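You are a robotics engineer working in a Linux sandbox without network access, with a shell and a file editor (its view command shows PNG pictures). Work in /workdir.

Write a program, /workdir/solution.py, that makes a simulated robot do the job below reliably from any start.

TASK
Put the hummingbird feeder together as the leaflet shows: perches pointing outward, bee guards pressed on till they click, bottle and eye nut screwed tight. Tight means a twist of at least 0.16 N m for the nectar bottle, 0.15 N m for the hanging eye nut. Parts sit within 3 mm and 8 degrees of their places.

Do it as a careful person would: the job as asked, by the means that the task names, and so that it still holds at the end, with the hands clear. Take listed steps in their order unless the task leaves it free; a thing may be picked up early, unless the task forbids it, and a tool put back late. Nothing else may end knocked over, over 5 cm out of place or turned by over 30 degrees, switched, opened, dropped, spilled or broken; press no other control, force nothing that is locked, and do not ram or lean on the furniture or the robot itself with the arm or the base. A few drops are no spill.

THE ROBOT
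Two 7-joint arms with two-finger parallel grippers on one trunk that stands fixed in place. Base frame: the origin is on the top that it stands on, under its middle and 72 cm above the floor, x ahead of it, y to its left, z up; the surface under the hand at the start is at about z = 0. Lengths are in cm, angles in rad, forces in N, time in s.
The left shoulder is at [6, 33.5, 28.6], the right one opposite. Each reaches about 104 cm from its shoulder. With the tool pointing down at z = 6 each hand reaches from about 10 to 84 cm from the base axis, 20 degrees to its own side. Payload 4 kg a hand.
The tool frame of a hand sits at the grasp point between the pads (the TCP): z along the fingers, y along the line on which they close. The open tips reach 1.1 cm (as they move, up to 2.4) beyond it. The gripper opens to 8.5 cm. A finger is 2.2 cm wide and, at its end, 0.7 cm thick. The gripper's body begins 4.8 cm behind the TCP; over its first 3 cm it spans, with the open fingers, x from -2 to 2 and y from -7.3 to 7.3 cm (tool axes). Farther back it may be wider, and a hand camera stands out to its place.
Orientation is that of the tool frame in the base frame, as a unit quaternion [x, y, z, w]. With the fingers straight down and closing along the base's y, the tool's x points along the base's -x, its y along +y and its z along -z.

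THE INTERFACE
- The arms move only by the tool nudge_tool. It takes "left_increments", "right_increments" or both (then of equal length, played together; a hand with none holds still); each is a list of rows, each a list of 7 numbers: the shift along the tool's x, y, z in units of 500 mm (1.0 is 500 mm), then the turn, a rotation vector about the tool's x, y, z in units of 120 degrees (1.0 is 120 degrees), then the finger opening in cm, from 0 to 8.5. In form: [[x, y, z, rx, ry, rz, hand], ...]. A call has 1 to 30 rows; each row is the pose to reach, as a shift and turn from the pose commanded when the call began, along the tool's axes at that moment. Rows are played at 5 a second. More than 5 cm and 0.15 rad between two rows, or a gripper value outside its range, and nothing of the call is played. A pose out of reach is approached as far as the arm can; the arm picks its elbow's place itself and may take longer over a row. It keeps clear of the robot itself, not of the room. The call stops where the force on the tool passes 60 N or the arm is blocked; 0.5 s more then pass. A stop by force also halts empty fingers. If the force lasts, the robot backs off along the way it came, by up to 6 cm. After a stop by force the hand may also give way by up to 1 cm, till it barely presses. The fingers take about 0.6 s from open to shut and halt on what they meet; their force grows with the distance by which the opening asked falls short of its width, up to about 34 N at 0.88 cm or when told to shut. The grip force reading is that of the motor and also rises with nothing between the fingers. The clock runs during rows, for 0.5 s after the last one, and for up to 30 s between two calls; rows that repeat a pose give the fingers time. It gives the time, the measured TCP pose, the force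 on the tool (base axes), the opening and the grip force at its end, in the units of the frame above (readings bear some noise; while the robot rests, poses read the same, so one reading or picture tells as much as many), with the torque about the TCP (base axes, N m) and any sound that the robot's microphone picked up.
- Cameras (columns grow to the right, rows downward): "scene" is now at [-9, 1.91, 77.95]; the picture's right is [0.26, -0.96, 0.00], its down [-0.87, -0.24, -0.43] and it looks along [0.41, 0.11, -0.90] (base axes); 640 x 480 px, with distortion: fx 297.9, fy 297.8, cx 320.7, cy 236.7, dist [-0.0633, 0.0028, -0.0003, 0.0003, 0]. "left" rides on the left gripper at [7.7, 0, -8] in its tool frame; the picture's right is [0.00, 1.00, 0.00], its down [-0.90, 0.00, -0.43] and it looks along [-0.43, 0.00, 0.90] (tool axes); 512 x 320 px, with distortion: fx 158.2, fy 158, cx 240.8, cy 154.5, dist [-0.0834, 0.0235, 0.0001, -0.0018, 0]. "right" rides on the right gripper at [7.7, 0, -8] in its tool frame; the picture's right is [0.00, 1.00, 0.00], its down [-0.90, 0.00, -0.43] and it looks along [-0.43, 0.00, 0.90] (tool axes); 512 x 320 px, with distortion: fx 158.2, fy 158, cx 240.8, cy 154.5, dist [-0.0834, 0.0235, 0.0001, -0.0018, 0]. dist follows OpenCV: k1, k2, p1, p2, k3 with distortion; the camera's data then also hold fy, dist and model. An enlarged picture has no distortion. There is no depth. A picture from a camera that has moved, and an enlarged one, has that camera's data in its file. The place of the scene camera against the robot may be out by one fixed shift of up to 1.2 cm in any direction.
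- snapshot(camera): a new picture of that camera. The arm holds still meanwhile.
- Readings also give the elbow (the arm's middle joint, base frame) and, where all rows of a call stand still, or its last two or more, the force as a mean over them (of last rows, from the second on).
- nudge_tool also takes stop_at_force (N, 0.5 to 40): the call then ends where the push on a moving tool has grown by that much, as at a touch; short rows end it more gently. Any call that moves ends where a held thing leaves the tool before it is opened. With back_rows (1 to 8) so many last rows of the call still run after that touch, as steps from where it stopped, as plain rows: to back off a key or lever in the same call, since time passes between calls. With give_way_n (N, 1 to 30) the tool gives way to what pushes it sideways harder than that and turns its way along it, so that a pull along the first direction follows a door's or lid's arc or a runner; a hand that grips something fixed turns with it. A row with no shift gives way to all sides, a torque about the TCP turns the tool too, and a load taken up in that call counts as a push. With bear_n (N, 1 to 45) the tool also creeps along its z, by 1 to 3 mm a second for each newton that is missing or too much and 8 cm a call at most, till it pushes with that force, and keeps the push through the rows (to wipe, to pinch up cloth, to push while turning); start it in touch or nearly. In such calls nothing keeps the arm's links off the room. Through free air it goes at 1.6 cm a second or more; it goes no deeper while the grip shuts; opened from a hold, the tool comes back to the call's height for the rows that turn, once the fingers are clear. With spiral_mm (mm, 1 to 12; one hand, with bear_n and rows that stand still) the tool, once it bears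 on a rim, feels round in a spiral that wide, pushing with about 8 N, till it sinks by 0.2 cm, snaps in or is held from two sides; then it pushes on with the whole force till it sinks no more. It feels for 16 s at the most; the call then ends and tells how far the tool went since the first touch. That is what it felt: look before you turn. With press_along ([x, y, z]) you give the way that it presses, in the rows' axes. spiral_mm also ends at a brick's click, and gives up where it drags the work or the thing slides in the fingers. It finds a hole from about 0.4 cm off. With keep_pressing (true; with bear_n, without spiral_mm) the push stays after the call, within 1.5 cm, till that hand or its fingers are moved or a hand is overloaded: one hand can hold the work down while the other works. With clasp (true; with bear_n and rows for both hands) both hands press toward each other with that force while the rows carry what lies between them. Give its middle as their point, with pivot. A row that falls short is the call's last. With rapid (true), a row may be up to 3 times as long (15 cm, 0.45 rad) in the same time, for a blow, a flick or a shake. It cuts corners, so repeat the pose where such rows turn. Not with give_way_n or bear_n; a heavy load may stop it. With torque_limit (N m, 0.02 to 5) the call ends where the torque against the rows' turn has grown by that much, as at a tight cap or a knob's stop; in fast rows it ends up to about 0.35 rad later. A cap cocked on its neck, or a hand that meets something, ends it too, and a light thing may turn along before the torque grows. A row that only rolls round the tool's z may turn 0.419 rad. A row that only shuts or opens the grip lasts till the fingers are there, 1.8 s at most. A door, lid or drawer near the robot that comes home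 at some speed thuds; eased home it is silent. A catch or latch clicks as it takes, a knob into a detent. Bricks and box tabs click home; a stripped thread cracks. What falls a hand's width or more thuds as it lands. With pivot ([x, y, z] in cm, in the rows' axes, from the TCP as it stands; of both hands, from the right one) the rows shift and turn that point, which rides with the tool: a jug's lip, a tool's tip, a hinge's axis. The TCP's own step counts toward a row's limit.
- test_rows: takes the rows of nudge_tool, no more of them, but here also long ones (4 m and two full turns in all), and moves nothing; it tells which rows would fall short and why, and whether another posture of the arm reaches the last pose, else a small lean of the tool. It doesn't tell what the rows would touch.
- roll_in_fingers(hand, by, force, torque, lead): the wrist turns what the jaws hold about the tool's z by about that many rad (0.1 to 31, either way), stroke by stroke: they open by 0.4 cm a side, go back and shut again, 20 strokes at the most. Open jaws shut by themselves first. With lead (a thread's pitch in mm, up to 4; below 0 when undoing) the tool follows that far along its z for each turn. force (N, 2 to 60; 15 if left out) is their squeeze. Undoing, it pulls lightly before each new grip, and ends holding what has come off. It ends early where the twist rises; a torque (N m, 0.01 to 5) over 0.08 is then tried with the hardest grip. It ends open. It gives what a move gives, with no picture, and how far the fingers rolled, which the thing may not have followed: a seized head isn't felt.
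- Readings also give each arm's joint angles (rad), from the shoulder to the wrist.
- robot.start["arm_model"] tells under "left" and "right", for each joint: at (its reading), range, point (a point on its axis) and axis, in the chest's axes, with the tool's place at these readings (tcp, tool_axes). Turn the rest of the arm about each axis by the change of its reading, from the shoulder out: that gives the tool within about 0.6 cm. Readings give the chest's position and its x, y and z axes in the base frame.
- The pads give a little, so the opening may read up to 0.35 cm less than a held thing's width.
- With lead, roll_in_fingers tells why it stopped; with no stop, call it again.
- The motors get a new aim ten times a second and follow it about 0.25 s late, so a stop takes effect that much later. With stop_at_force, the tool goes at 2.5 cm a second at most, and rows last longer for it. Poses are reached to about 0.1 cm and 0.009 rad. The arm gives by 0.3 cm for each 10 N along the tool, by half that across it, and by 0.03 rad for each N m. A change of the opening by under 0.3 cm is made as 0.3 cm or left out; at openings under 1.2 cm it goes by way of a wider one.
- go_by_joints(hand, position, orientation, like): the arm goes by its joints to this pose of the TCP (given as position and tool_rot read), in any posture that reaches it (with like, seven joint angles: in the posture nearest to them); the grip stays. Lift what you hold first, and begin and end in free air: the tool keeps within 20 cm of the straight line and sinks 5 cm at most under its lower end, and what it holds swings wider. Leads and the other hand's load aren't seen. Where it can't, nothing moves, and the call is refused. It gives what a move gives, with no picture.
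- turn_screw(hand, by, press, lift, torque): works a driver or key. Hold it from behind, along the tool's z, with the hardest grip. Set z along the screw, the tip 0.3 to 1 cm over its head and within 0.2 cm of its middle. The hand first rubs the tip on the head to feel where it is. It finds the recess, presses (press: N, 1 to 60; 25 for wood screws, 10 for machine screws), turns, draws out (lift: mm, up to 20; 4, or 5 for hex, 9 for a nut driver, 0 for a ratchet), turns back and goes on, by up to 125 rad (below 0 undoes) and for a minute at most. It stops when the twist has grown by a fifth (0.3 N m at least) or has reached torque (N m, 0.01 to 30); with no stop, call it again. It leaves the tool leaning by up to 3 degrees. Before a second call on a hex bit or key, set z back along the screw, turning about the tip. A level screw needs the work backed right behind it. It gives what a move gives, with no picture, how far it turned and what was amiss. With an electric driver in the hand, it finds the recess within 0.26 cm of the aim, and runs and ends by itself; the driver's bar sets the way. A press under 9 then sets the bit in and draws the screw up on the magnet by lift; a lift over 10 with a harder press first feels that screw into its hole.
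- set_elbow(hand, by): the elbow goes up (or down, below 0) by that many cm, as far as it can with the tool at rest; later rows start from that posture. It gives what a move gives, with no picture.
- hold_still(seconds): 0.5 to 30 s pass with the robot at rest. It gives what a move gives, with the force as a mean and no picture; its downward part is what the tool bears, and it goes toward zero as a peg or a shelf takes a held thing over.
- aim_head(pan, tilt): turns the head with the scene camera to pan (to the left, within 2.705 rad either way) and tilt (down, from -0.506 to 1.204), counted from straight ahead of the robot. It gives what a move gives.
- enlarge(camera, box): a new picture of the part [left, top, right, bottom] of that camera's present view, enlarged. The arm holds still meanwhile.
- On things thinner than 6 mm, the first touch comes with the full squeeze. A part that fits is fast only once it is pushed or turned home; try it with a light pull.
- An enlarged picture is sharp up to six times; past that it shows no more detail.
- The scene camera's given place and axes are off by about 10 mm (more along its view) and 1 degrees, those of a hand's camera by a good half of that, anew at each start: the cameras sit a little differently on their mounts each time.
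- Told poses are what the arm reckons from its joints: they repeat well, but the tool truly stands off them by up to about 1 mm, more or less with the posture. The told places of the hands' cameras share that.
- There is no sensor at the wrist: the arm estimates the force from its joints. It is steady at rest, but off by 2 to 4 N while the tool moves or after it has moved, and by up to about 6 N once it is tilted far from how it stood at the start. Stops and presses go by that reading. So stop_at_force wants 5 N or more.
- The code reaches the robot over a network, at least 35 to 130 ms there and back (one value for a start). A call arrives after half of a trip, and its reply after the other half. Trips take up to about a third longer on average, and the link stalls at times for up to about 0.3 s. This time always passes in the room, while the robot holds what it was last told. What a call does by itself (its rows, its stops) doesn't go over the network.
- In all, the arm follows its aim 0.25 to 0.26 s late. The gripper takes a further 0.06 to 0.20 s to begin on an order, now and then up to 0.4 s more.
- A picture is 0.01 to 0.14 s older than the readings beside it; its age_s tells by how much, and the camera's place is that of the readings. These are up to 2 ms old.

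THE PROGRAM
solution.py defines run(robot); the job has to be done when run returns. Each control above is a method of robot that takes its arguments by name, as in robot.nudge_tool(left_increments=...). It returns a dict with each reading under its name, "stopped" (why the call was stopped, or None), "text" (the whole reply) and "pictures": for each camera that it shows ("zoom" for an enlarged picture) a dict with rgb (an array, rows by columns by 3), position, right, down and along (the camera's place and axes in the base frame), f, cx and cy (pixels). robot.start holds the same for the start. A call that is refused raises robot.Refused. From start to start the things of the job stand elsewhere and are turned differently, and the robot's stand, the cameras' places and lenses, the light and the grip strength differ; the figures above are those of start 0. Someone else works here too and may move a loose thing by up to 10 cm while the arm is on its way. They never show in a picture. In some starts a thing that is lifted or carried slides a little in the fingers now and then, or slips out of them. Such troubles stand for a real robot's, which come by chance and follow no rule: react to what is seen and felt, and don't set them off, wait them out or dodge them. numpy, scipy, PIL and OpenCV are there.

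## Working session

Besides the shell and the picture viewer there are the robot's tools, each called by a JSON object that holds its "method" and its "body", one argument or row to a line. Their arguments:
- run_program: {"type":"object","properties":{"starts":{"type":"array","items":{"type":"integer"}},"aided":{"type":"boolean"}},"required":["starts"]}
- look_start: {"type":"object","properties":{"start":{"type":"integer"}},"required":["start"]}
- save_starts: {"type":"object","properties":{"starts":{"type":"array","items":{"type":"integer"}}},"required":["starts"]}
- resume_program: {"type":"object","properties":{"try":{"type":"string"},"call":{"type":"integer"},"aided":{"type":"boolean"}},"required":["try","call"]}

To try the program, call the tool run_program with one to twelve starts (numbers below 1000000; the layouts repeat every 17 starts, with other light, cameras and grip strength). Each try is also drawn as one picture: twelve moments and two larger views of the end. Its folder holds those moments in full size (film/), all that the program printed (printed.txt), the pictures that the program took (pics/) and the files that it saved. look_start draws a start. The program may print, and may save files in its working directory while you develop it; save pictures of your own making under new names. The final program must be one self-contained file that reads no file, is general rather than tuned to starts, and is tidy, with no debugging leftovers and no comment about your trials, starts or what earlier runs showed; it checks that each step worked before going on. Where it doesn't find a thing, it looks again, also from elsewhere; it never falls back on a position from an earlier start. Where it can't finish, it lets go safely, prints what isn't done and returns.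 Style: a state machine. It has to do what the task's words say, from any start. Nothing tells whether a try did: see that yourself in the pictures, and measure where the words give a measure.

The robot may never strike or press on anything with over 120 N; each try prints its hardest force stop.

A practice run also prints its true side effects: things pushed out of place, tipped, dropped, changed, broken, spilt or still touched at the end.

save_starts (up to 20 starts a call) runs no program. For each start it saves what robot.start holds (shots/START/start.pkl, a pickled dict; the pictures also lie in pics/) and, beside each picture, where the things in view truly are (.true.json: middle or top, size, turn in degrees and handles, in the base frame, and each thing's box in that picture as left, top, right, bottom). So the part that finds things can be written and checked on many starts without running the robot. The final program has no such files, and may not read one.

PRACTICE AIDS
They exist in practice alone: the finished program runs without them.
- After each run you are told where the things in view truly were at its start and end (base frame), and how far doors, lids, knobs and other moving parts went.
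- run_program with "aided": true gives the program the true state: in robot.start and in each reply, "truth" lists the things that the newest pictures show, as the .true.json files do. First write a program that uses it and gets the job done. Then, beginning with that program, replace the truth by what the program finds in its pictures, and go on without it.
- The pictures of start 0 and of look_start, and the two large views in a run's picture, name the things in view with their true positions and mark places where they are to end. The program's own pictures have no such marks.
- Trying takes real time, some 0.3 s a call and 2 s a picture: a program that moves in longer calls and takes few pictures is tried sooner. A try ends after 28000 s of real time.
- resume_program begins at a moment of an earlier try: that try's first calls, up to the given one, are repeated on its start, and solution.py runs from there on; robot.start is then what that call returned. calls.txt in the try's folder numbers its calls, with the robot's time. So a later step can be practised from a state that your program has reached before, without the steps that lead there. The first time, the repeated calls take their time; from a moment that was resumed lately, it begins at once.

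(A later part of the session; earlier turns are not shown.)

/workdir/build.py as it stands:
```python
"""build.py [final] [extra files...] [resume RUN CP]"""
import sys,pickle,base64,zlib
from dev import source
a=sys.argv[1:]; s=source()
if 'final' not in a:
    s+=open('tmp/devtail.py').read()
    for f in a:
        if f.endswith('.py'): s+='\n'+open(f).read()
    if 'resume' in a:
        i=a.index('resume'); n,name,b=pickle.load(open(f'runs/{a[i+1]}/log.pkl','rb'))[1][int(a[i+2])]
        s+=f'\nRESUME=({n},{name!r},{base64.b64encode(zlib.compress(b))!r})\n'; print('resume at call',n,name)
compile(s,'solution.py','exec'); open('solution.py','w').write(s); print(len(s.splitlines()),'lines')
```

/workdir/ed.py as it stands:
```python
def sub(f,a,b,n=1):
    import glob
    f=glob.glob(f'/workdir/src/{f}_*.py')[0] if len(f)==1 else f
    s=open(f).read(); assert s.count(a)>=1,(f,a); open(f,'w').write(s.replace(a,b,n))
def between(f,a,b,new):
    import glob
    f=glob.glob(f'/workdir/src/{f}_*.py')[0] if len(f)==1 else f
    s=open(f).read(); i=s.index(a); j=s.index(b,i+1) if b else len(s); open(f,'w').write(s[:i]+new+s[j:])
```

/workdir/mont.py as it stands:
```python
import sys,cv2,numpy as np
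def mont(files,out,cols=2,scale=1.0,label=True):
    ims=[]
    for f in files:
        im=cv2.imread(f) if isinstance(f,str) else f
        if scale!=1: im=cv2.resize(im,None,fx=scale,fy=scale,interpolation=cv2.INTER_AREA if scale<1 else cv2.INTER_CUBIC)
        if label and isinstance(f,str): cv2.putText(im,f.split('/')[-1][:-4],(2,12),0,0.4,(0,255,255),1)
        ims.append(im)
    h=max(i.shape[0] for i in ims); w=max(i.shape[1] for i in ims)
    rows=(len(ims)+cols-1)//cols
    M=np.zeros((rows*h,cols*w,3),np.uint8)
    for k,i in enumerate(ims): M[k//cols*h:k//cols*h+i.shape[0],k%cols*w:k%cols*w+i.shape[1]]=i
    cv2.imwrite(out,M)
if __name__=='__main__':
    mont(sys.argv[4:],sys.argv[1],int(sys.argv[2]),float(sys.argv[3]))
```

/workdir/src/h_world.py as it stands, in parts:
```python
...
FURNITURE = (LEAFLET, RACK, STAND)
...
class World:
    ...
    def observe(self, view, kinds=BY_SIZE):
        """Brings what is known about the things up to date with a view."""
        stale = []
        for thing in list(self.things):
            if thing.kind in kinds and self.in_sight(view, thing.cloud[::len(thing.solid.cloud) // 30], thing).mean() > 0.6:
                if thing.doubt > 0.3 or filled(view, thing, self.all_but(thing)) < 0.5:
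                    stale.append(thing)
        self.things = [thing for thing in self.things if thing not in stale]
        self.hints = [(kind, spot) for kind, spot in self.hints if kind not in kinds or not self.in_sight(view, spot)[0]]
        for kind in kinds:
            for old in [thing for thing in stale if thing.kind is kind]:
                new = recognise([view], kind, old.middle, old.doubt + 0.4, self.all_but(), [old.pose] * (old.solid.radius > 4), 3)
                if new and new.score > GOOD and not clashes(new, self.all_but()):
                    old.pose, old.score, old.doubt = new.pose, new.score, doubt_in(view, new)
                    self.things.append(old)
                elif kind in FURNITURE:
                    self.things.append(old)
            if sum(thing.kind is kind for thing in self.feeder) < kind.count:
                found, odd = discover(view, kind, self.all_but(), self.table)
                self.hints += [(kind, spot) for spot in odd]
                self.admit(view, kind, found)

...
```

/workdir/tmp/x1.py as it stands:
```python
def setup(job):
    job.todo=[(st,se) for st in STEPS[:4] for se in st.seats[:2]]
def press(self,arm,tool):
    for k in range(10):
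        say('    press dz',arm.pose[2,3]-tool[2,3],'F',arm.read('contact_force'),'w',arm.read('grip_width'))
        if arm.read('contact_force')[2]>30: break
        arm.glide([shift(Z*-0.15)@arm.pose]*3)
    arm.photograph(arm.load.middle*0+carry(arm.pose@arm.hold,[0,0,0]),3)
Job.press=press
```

```bash
cd /workdir; python - <<'E'
from ed import *
sub('h','[old.pose] * (old.solid.radius > 4), 3)','[old.pose] if kind in FURNITURE else [], 3)')
E
cat runs/009_start35/log.txt | head -20; ls runs/009_start35; cat runs/009_start35/calls.txt | tr '\n' ';' | cut -c1-900; python mont.py tmp/a.png 4 0.8 $(ls runs/009_start35/v*.jpg | tail -8)
```

```text
[0] #0 t=0 cpu=2 survey 
[1] #12 t=8 cpu=18 calibrate 
Traceback (most recent call last):
  File "solution.py", line 2249, in run
    setup(job); devrun(job,getattr(job,name))
                ~~~~~~^^^^^^^^^^^^^^^^^^^^^^^
  File "solution.py", line 2233, in devrun
    try: state=state()
               ~~~~~^^
  File "solution.py", line 1947, in calibrate
    self.world.observe(arm.photograph(thing.middle, max(thing.solid.radius + 3, 11)), (COVER, BOTTLE, RACK, STAND, MOAT))
    ~~~~~~~~~~~~~~~~~~^^^^^^^^^^^^^^^^^^^^^^^^^^^^^^^^^^^^^^^^^^^^^^^^^^^^^^^^^^^^^^^^^^^^^^^^^^^^^^^^^^^^^^^^^^^^^^^^^^^
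  File "solution.py", line 1493, in observe
    new = recognise([view], kind, old.middle, old.doubt + 0.4, self.all_but(), [old.pose] * (old.solid.radius > 4), 3)
                                                                               ~~~~~~~~~~~^~~~~~~~~~~~~~~~~~~~~~~~
TypeError: can't multiply sequence by non-int of type 'numpy.bool'

calls.txt
film
film.png
log.pkl
log.txt
pics
printed.txt
solution.py
v0012.jpg
v0015.jpg
v0018.jpg
v0021.jpg
v0024.jpg
v0028.jpg
v0031.jpg
v0034.jpg
v0037.jpg
1 3.0 s go_by_joints;2 7.3 s go_by_joints;3 8.5 s aim_head;4 8.5 s enlarge;5 8.7 s enlarge;6 8.8 s enlarge;7 8.8 s enlarge;8 9.0 s enlarge;9 9.1 s enlarge;10 9.2 s enlarge;11 9.3 s enlarge;12 9.4 s enlarge;13 28.1 s go_by_joints;14 29.2 s hold_still;15 29.3 s enlarge;16 35.4 s go_by_joints;17 36.4 s hold_still;18 36.5 s enlarge;19 48.0 s go_by_joints;20 49.0 s hold_still;21 49.1 s enlarge;22 58.0 s go_by_joints;23 59.1 s hold_still;24 59.1 s enlarge;25 66.3 s go_by_joints;26 70.2 s go_by_joints;27 71.3 s hold_still;28 71.3 s enlarge;29 78.1 s go_by_joints;30 79.2 s hold_still;31 79.3 s enlarge;32 87.4 s go_by_joints;33 88.5 s hold_still;34 88.7 s enlarge;35 102.2 s go_by_joints;36 103.3 s hold_still;37 103.4 s enlarge;38 109.6 s go_by_joints;39 109.7 s enlarge;
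```

View /workdir/tmp/a.png

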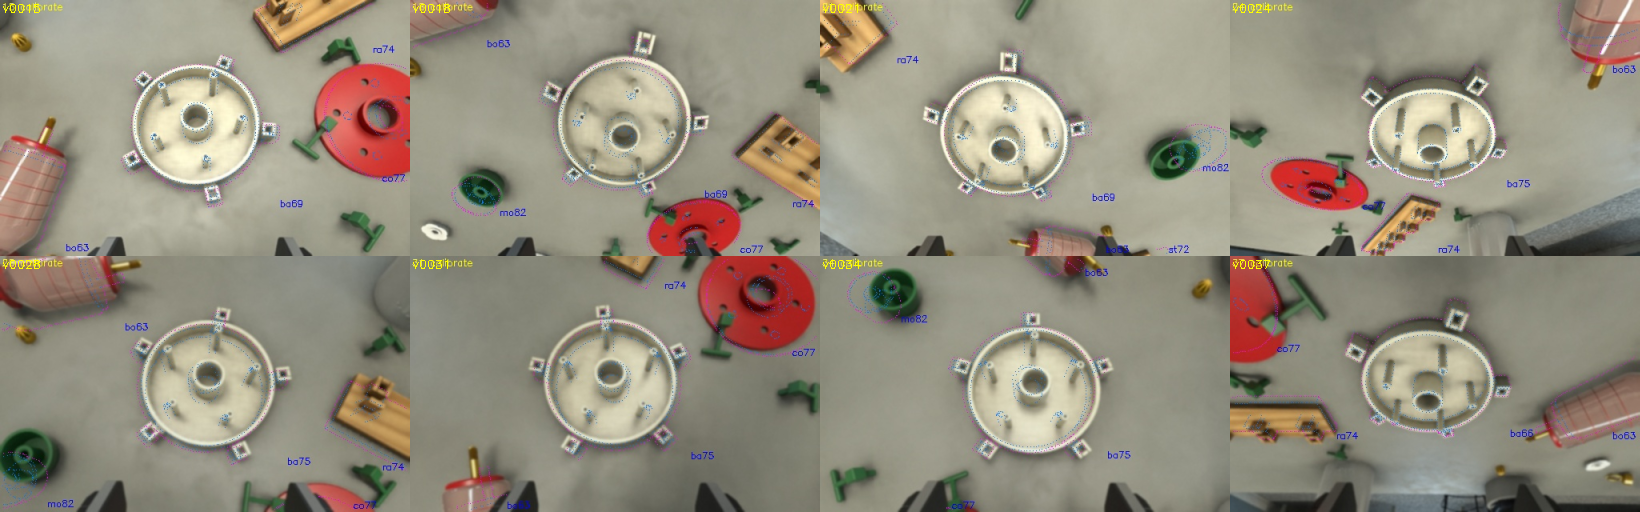

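```bash
cd /workdir; python build.py tmp/x1.py; python -m pyflakes solution.py 2>&1 | head
```

```text
2262 lines
python3.13: No module named pyflakes
```

{"method": "run_program", "body": {
  "starts": [40]
}}

```text
start 40: the program ran to its end; ended at 531 s after 289 calls; force stops 0; side effects: none; picture: runs/010_start40/film.png
truly, at the start (base frame, cm): feeder basin middle [28.4, 18.5, 2.0], turned -91.0 degrees; basin cover middle [37.7, 55.6, 0.7], turned 90.0 degrees; feeder flower middle [23.2, -24.0, 0.5], turned -67.0 degrees; feeder perch middle [29.3, 37.4, 1.1], turned 71.0 degrees; feeder flower middle [14.5, 26.5, 0.5], turned -160.0 degrees; feeder perch middle [17.3, 14.9, 0.7], turned -23.0 degrees; feeder flower middle [36.3, 1.7, 0.5], turned -164.0 degrees; feeder flower middle [28.4, -34.0, 0.5], turned 162.0 degrees; feeder perch middle [36.9, 40.0, 0.7], turned 123.0 degrees; feeder flower middle [48.8, -14.2, 0.5], turned -73.0 degrees; feeder perch middle [21.2, 51.0, 1.6], turned -40.0 degrees; ant moat middle [42.4, 18.4, 1.1], turned -145.0 degrees; bee guard middle [30.9, 29.5, 0.8], turned 167.0 degrees; bee guard middle [31.8, 6.7, 0.8], turned 170.0 degrees; bee guard middle [16.6, -19.7, 0.8], turned -48.0 degrees; bee guard middle [21.8, -3.9, 0.8], turned -163.0 degrees
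truly, at the end (base frame, cm): feeder basin middle [28.2, 18.9, 2.0], turned -91.0 degrees; basin cover middle [28.2, 19.4, 2.7], turned 53.0 degrees; feeder flower middle [32.5, 17.9, 2.9], turned -145.0 degrees; feeder perch middle [34.1, 27.3, 2.0], turned 53.0 degrees; feeder flower middle [31.0, 23.2, 2.9], turned -145.0 degrees; feeder perch middle [17.3, 14.9, 0.7], turned -23.0 degrees; feeder flower middle [36.3, 1.7, 0.5], turned -164.0 degrees; feeder perch middle [13.4, 62.7, 0.7], turned 129.0 degrees; feeder flower middle [28.4, -34.0, 0.5], turned 162.0 degrees; feeder perch middle [37.4, 16.3, 1.8], turned -18.0 degrees; feeder flower middle [48.8, -14.2, 0.5], turned -73.0 degrees; feeder perch middle [21.2, 51.0, 1.6], turned -40.0 degrees; ant moat middle [42.4, 18.4, 1.1], turned -145.0 degrees; bee guard middle [30.9, 29.5, 0.8], turned 167.0 degrees; bee guard middle [32.7, 18.0, 4.2], turned 161.0 degrees; bee guard middle [16.6, -19.7, 0.8], turned -48.0 degrees
```

```bash
cd /workdir; cat runs/010_start40/log.txt | cut -c1-200
```

```text
[0] #0 t=0 cpu=2 survey 
[1] #12 t=9 cpu=15 calibrate 
[2] #50 t=121 cpu=45 take_stock 
[3] #50 t=121 cpu=54 choose 
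[4] #50 t=121 cpu=54 look cover [37.43 55.62 -0.08] tilt 0 s 0.72
[5] #52 t=134 cpu=56 make_plan cover [37.68 55.7  -0.02] tilt 0 s 0.88
[6] #52 t=134 cpu=56 look flower [29.88 56.6   2.03] tilt 100 s 0.61
[7] #54 t=137 cpu=59 choose 
[8] #54 t=137 cpu=59 look cover [37.67 55.66 -0.05] tilt 0 s 0.89
[9] #56 t=146 cpu=60 make_plan cover [37.7  55.69 -0.04] tilt 0 s 0.90
   transfer left seat 0 0 5.11 lean 0>0 w 4.6 open 6.4 6.4 to [28.22 19.21  2.02] tilt 0
[10] #56 t=146 cpu=65 pick 
   60 track True [-0.01 -0.04  0.01 -0.01  0.03  0.12] z -0.04 s 0.80
[11] #64 t=164 cpu=66 carry 
   67 measure_load None [-0.06 -0.07 -0.03 -0.4   0.14  0.14] s 0.83 w 4.38 y 0.03
[12] #67 t=168 cpu=67 insert 
   68 track_feeder True [ 0.22 -0.06 -0.01  0.05  0.    0.87] z 0.01 s [0.79]
   71 nudge_tool stopped in row 18 (left hand): the force on the tool changed by as much as was asked; the commanded pose now l 
[13] #73 t=180 cpu=67 verify 
   75 track_feeder True [-0.12  0.11  0.04 -0.02  0.19 -0.11] z 0.05 s [0.64 0.75]
[14] #75 t=181 cpu=67 choose 
[15] #75 t=181 cpu=67 look flower [28.22 27.99 -0.  ] tilt 0 s 0.74
[16] #80 t=192 cpu=74 choose 
[17] #80 t=192 cpu=74 look flower [13.6  26.89  0.9 ] tilt 180 s 0.80
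[18] #83 t=201 cpu=77 make_plan flower [14.47 26.59  0.04] tilt 0 s 0.88
   transfer right seat 0 0 2.18 lean 10>10 w 3.6 open 5.4 5.4 to [31.15 23.02  2.39] tilt 0
[19] #83 t=201 cpu=80 pick 
   87 track True [ 0.05 -0.01 -0.    0.    0.04  0.13] z 0.04 s 0.90
[20] #91 t=218 cpu=80 carry 
   94 measure_load None [ 0.17  0.02 -0.02 -0.31 -0.31  0.95] s 0.80 w 3.33 y 0.11
[21] #94 t=222 cpu=81 insert 
   95 track_feeder True [-0.25  0.03 -0.07  0.03 -0.04 -0.58] z -0.02 s [0.68 0.78]
[22] #100 t=231 cpu=82 verify 
   102 track_feeder True [-0.15  0.11  0.05 -0.05 -0.12  0.64] z 0.03 s [0.7  0.63]
[23] #102 t=232 cpu=82 choose 
[24] #102 t=232 cpu=82 look flower [ 49.42 -13.86   0.9 ] tilt 180 s 0.81
[25] #105 t=237 cpu=84 make_plan flower [ 48.54 -13.94   1.12] tilt 180 s 0.71
   transfer right seat 0 0 0.01 None
   transfer left seat 0 0 0.01 None
   transfer right seat 13 0 0.01 None
   transfer left seat 13 0 0.01 None
   transfer right aside 0 0 0.01 None
   transfer left aside 0 0 0.01 None
   transfer right aside 0 0 0.01 None
   transfer left aside 0 0 0.01 None
   transfer right aside 0 0 0.01 None
   transfer left aside 0 0 0.01 None
   transfer right aside 0 0 0.01 None
   transfer left aside 0 0 0.01 None
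   transfer right aside 0 0 0.01 None
   transfer left aside 0 0 0.01 None
   transfer right aside 13 0 0.01 None
   transfer left aside 13 0 0.01 None
   transfer right aside 13 0 0.01 None
   transfer left aside 13 0 0.01 None
   transfer right aside 13 0 0.01 None
   transfer left aside 13 0 0.01 None
   transfer right aside 13 0 0.01 None
   transfer left aside 13 0 0.01 None
   transfer right aside 13 0 0.01 None
   transfer left aside 13 0 0.01 None
[26] #105 t=237 cpu=84 choose 
[27] #105 t=237 cpu=84 look flower [ 28.75 -33.71   0.  ] tilt 0 s 0.81
[28] #108 t=242 cpu=86 make_plan flower [ 28.29 -33.93   1.16] tilt 180 s 0.68
   transfer right seat 0 0 0.01 None
   transfer left seat 0 0 0.01 None
   transfer right seat 14 0 0.01 None
   transfer left seat 14 0 0.01 None
   transfer right aside 0 0 0.01 None
   transfer left aside 0 0 0.01 None
   transfer right aside 0 0 0.01 None
   transfer left aside 0 0 0.01 None
   transfer right aside 0 0 0.01 None
   transfer left aside 0 0 0.01 None
   transfer right aside 0 0 0.01 None
   transfer left aside 0 0 0.01 None
   transfer right aside 0 0 0.01 None
   transfer left aside 0 0 0.01 None
   transfer right aside 14 0 0.01 None
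   transfer left aside 14 0 0.01 None
   transfer right aside 14 0 0.01 None
   transfer left aside 14 0 0.01 None
   transfer right aside 14 0 0.01 None
   transfer left aside 14 0 0.01 None
   transfer right aside 14 0 0.01 None
   transfer left aside 14 0 0.01 None
   transfer right aside 14 0 0.01 None
   transfer left aside 14 0 0.01 None
[29] #108 t=242 cpu=86 choose 
[30] #108 t=242 cpu=86 look flower [ 15.04 -19.44   0.94] tilt 40 s 0.49
[31] #112 t=253 cpu=90 choose 
[32] #112 t=253 cpu=90 look flower [ 23.26 -23.99   0.72] tilt 170 s 0.69
[33] #115 t=258 cpu=93 make_plan flower [ 23.25 -23.78   0.02] tilt 0 s 0.80
   transfer left seat 0 0 0.22 lean 0>0 w 3.6 open 5.4 5.4 to [32.38 17.88  2.37] tilt 0
[34] #115 t=258 cpu=93 pick 
   119 track True [-0.01 -0.03  0.05  0.07 -0.05 -0.06] z 0.07 s 0.88
[35] #123 t=274 cpu=94 carry 
   126 measure_load None [-0.09  0.15  0.04  0.24 -0.47  0.64] s 0.71 w 3.33 y 0.06
[36] #126 t=281 cpu=94 insert 
   127 track_feeder True [ 0.31  0.    0.1   0.12 -0.08  0.74] z 0.13 s [0.72 0.56]
[37] #132 t=291 cpu=95 verify 
   134 track_feeder True [-0.    0.05  0.    0.1  -0.07  0.2 ] z 0.13 s [0.67 0.56]
[38] #134 t=292 cpu=95 choose 
[39] #134 t=292 cpu=95 look bee guard [32.16  7.2   1.15] tilt 117 s 0.71
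[40] #137 t=294 cpu=99 make_plan bee guard [31.97  6.8   0.04] tilt 0 s 0.78
   transfer left seat 0 0 3.03 lean 0>0 w 1.7 open 3.5 3.5 to [32.7  18.    3.38] tilt 0
[41] #137 t=294 cpu=102 pick 
   141 track True [-0.1   0.04  0.14 -0.01  0.06  0.04] z 0.18 s 0.83
[42] #145 t=311 cpu=102 carry 
   148 measure_load None [ 0.05  0.1  -0.11 -0.45 -4.12 -0.33] s 0.83 w 1.68 y 0.04
[43] #148 t=314 cpu=103 insert 
   149 track_feeder True [ 0.01 -0.    0.    0.08 -0.04 -0.07] z 0.13 s [0.72 0.55]
   152 nudge_tool stopped in row 9 (left hand): the force on the tool changed by as much as was asked; the commanded pose now li 
    press dz 0.41 F [-1.3 -1.1 -0.9] w 1.68
    press dz 0.39 F [-1.9 -0.4  2.9] w 1.68
    press dz 0.36 F [-2.3 -0.2  5.4] w 1.68
    press dz 0.34 F [-2.8  0.1  8.5] w 1.68
   156 nudge_tool  {'heard': 'snap'}
    press dz 0.26 F [-2.6 -0.1  9.7] w 1.68
    press dz 0.26 F [-2.9  0.2 13.7] w 1.68
    press dz 0.17 F [-4.   2.3 15.4] w 1.68
    press dz 0.07 F [-3.9  1.8 16.9] w 1.68
    press dz -0.06 F [-3.9  2.5 18.1] w 1.68
    press dz -0.07 F [-4.7  2.3 23. ] w 1.68
[44] #165 t=336 cpu=104 verify 
   167 track_feeder True [ 0.09 -0.02  0.01  0.02 -0.04  0.26] z 0.14 s [0.71 0.62]
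[45] #167 t=337 cpu=105 choose 
[46] #167 t=337 cpu=105 look bee guard [18.   -3.52  0.85] tilt 91 s 0.60
[47] #169 t=341 cpu=109 choose 
[48] #169 t=341 cpu=109 look bee guard [16.99 -3.47  1.21] tilt 117 s 0.50
[49] #172 t=346 cpu=113 make_plan bee guard [17.32 -3.77  0.07] tilt 0 s 0.79
   transfer left seat 0 0 0.34 lean 0>0 w 1.7 open 3.5 3.5 to [31.06 23.23  3.42] tilt 0
[50] #172 t=346 cpu=113 pick 
   176 track True [-0.05 -0.08  0.14 -0.07  0.09 -0.17] z 0.20 s 0.79
[51] #180 t=364 cpu=114 carry 
   184 measure_load None [-0.02  0.06  0.1  -0.33 -2.14 -0.04] s 0.83 w 1.68 y 0.04
[52] #184 t=370 cpu=115 insert 
   185 track_feeder True [ 0.02 -0.07 -0.08 -0.06 -0.03  0.1 ] z 0.06 s [0.71 0.62]
   188 nudge_tool stopped in row 8 (left hand): the force on the tool changed by as much as was asked; the commanded pose now li 
    press dz 0.69 F [-2.1 -1.6 -0.8] w 1.68
    press dz 0.67 F [-3.1 -1.9  2.3] w 1.68
    press dz 0.66 F [-3.5 -1.9  5.6] w 1.68
    press dz 0.59 F [-4.1 -1.8 10.6] w 1.68
    press dz 0.54 F [-4.6 -1.6 13.1] w 1.68
    press dz 0.48 F [-6.  -0.5 15.4] w 1.68
    press dz 0.00 F [-3.   0.7  6.4] w 1.68
    press dz -0.01 F [-3.1  0.8  8.2] w 1.68
   196 nudge_tool  {'heard': 'snap'}
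    press dz -0.04 F [-4.   1.4 13.7] w 1.68
    press dz -0.05 F [-4.4  1.2 16.8] w 1.68
[53] #201 t=391 cpu=116 verify 
   203 track_feeder True [ 0.06 -0.02  0.01 -0.04  0.07 -0.48] z 0.07 s [0.67 0.57]
[54] #203 t=393 cpu=117 choose 
[55] #203 t=393 cpu=117 look perch [28.72 35.93  0.78] tilt 66 s 0.56
[56] #206 t=396 cpu=122 make_plan perch [28.74 36.11  0.69] tilt 68 s 0.55
   transfer left seat 0 0 6.25 None
   transfer right seat 0 0 0.00 None
   transfer left seat 13 0 0.00 None
   transfer right seat 13 0 0.00 None
   transfer left aside 0 0 0.22 lean 34>45 w 0.5 open 1.6 2.3 to [49.   -1.    1.99] tilt 24
[57] #206 t=396 cpu=128 pick 
   210 track True [ 0.13 -0.24  0.25 -3.71 -0.55  2.73] z 0.13 s 0.53
[58] #214 t=419 cpu=129 carry 
   218 measure_load None [ -0.65   0.07   0.2   -0.35 -16.75  -1.49] s 0.40 w 0.53 y 0.62
[59] #218 t=427 cpu=130 set_down 
   220 nudge_tool stopped in row 5 (left hand): the force on the tool changed by as much as was asked; the commanded pose now li 
[60] #222 t=433 cpu=130 choose 
[61] #222 t=433 cpu=130 look perch [49.37 -0.55  1.29] tilt 24 s 0.40
[62] #226 t=440 cpu=132 make_plan perch [48.75 -1.04  1.34] tilt 25 s 0.71
   transfer left seat 0 0 0.31 lean 25>0 w 1.24 open 3.0 3.0 to [33.2  25.92  1.9 ] tilt 0
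[63] #226 t=440 cpu=133 pick 
   230 track True [-0.   -0.03  0.09 -1.23  0.33 -0.04] z 0.15 s 0.78
[64] #234 t=453 cpu=133 carry 
   237 measure_load None [ 0.2  -0.02 -0.3   0.41  2.39  0.43] s 0.71 w 1.33 y 0.02
[65] #237 t=458 cpu=133 insert 
   238 track_feeder True [-0.1  -0.05 -0.12 -0.18  0.02  0.16] z -0.05 s [0.68 0.83]
   241 nudge_tool stopped in row 4 (left hand): the force on the tool changed by as much as was asked; the commanded pose now li 
    press dz 1.66 F [-1.4 -1.1 -0.2] w 1.29
    press dz 1.65 F [-2.1 -1.   4.6] w 1.29
    press dz 1.65 F [-2.4 -0.8  7.2] w 1.29
    press dz 1.64 F [-2.7 -0.8  9.9] w 1.29
    press dz 1.64 F [-3.5 -0.6 15.5] w 1.29
    press dz 1.63 F [-3.7 -2.1 17.9] w 1.29
    press dz 1.62 F [-3.5 -1.3 23. ] w 1.29
    press dz 1.60 F [-3.8 -1.5 25.4] w 1.29
    press dz 1.55 F [-4.1 -3.4 28.1] w 1.29
    press dz 1.46 F [-4.9 -3.5 29.3] w 1.29
[66] #254 t=478 cpu=134 verify 
   256 track_feeder True [ 0.1   0.18  0.11  0.04  0.25 -1.17] z 0.06 s [0.68 0.48]
[67] #256 t=480 cpu=135 choose 
[68] #256 t=480 cpu=135 look perch [37.7  38.79  1.29] tilt 24 s 0.74
[69] #259 t=483 cpu=138 make_plan perch [37.7  38.89  1.35] tilt 25 s 0.74
   transfer left seat 0 0 0.18 lean 15>10 w 1.24 open 3.0 3.0 to [36.11 16.8   1.83] tilt 0
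[70] #259 t=483 cpu=138 pick 
   263 track True [ 0.01 -0.03  0.06 -0.36 -0.36  0.12] z 0.12 s 0.74
[71] #267 t=497 cpu=139 carry 
   271 measure_load None [-0.25 -0.02  0.1   2.29  0.84  0.59] s 0.70 w 1.33 y -0.01
[72] #271 t=505 cpu=139 insert 
   272 track_feeder True [ 0.01  0.08 -0.06 -0.09  0.08 -0.1 ] z -0.00 s [0.68 0.7 ]
    press dz 0.16 F [-1.5 -0.9  4.9] w 1.33
    press dz 0.16 F [-2.2 -0.3 10.6] w 1.33
    press dz 0.16 F [-2.6 -0.1 13.3] w 1.33
    press dz 0.12 F [-2.8  0.3 17.6] w 1.33
    press dz 0.09 F [-3.3  0.4 20.1] w 1.33
    press dz 0.08 F [-2.6  1.4 23.2] w 1.33
    press dz 0.07 F [-3.1  1.8 25.8] w 1.33
    press dz 0.05 F [-3.7  1.  30.2] w 1.33
[73] #285 t=523 cpu=140 verify 
   287 track_feeder True [-0.15  0.03  0.09 -0.01  0.46 -0.1 ] z 0.08 s [0.58 0.55]
[74] #287 t=524 cpu=141 choose 
[75] #287 t=524 cpu=141 finish 
[76] #289 t=531 cpu=141 end 
```

```bash
cd /workdir; cat > vm.py <<'E'
"""vm.py RUN cols scale n... : montage of overlays (n) or raw pictures (rN)"""
import sys,glob,cv2
from mont import mont
r=glob.glob(f'runs/{sys.argv[1]}*')[0]; ims=[]
for n in sys.argv[4:]:
    im=cv2.imread(f'{r}/pics/{int(n[1:]):03d}_zoom.png' if n[0]=='r' else f'{r}/v{int(n):04d}.jpg')
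    if im is None: print('no',n); continue
    if im.shape[1]>700: im=cv2.resize(im,None,fx=.45,fy=.45,interpolation=cv2.INTER_AREA)
    ims.append(im)
mont(ims,'tmp/a.png',int(sys.argv[2]),float(sys.argv[3]))
E
ls runs/010_start40/v*.jpg | sed 's/.*v0//;s/.jpg//' | tr '\n' ' '; python vm.py 010 3 1 105 108 148 163 199 206 237 238 252
```

```text
012 015 018 021 024 028 032 036 040 043 045 048 050 052 054 056 060 067 068 075 080 082 083 087 094 095 102 104 105 107 108 112 114 115 119 126 127 134 136 137 141 148 149 163 167 169 171 172 176 184 185 199 203 205 206 210 218 225 226 230 237 238 252 256 258 259 263 271 272 283 287 
```

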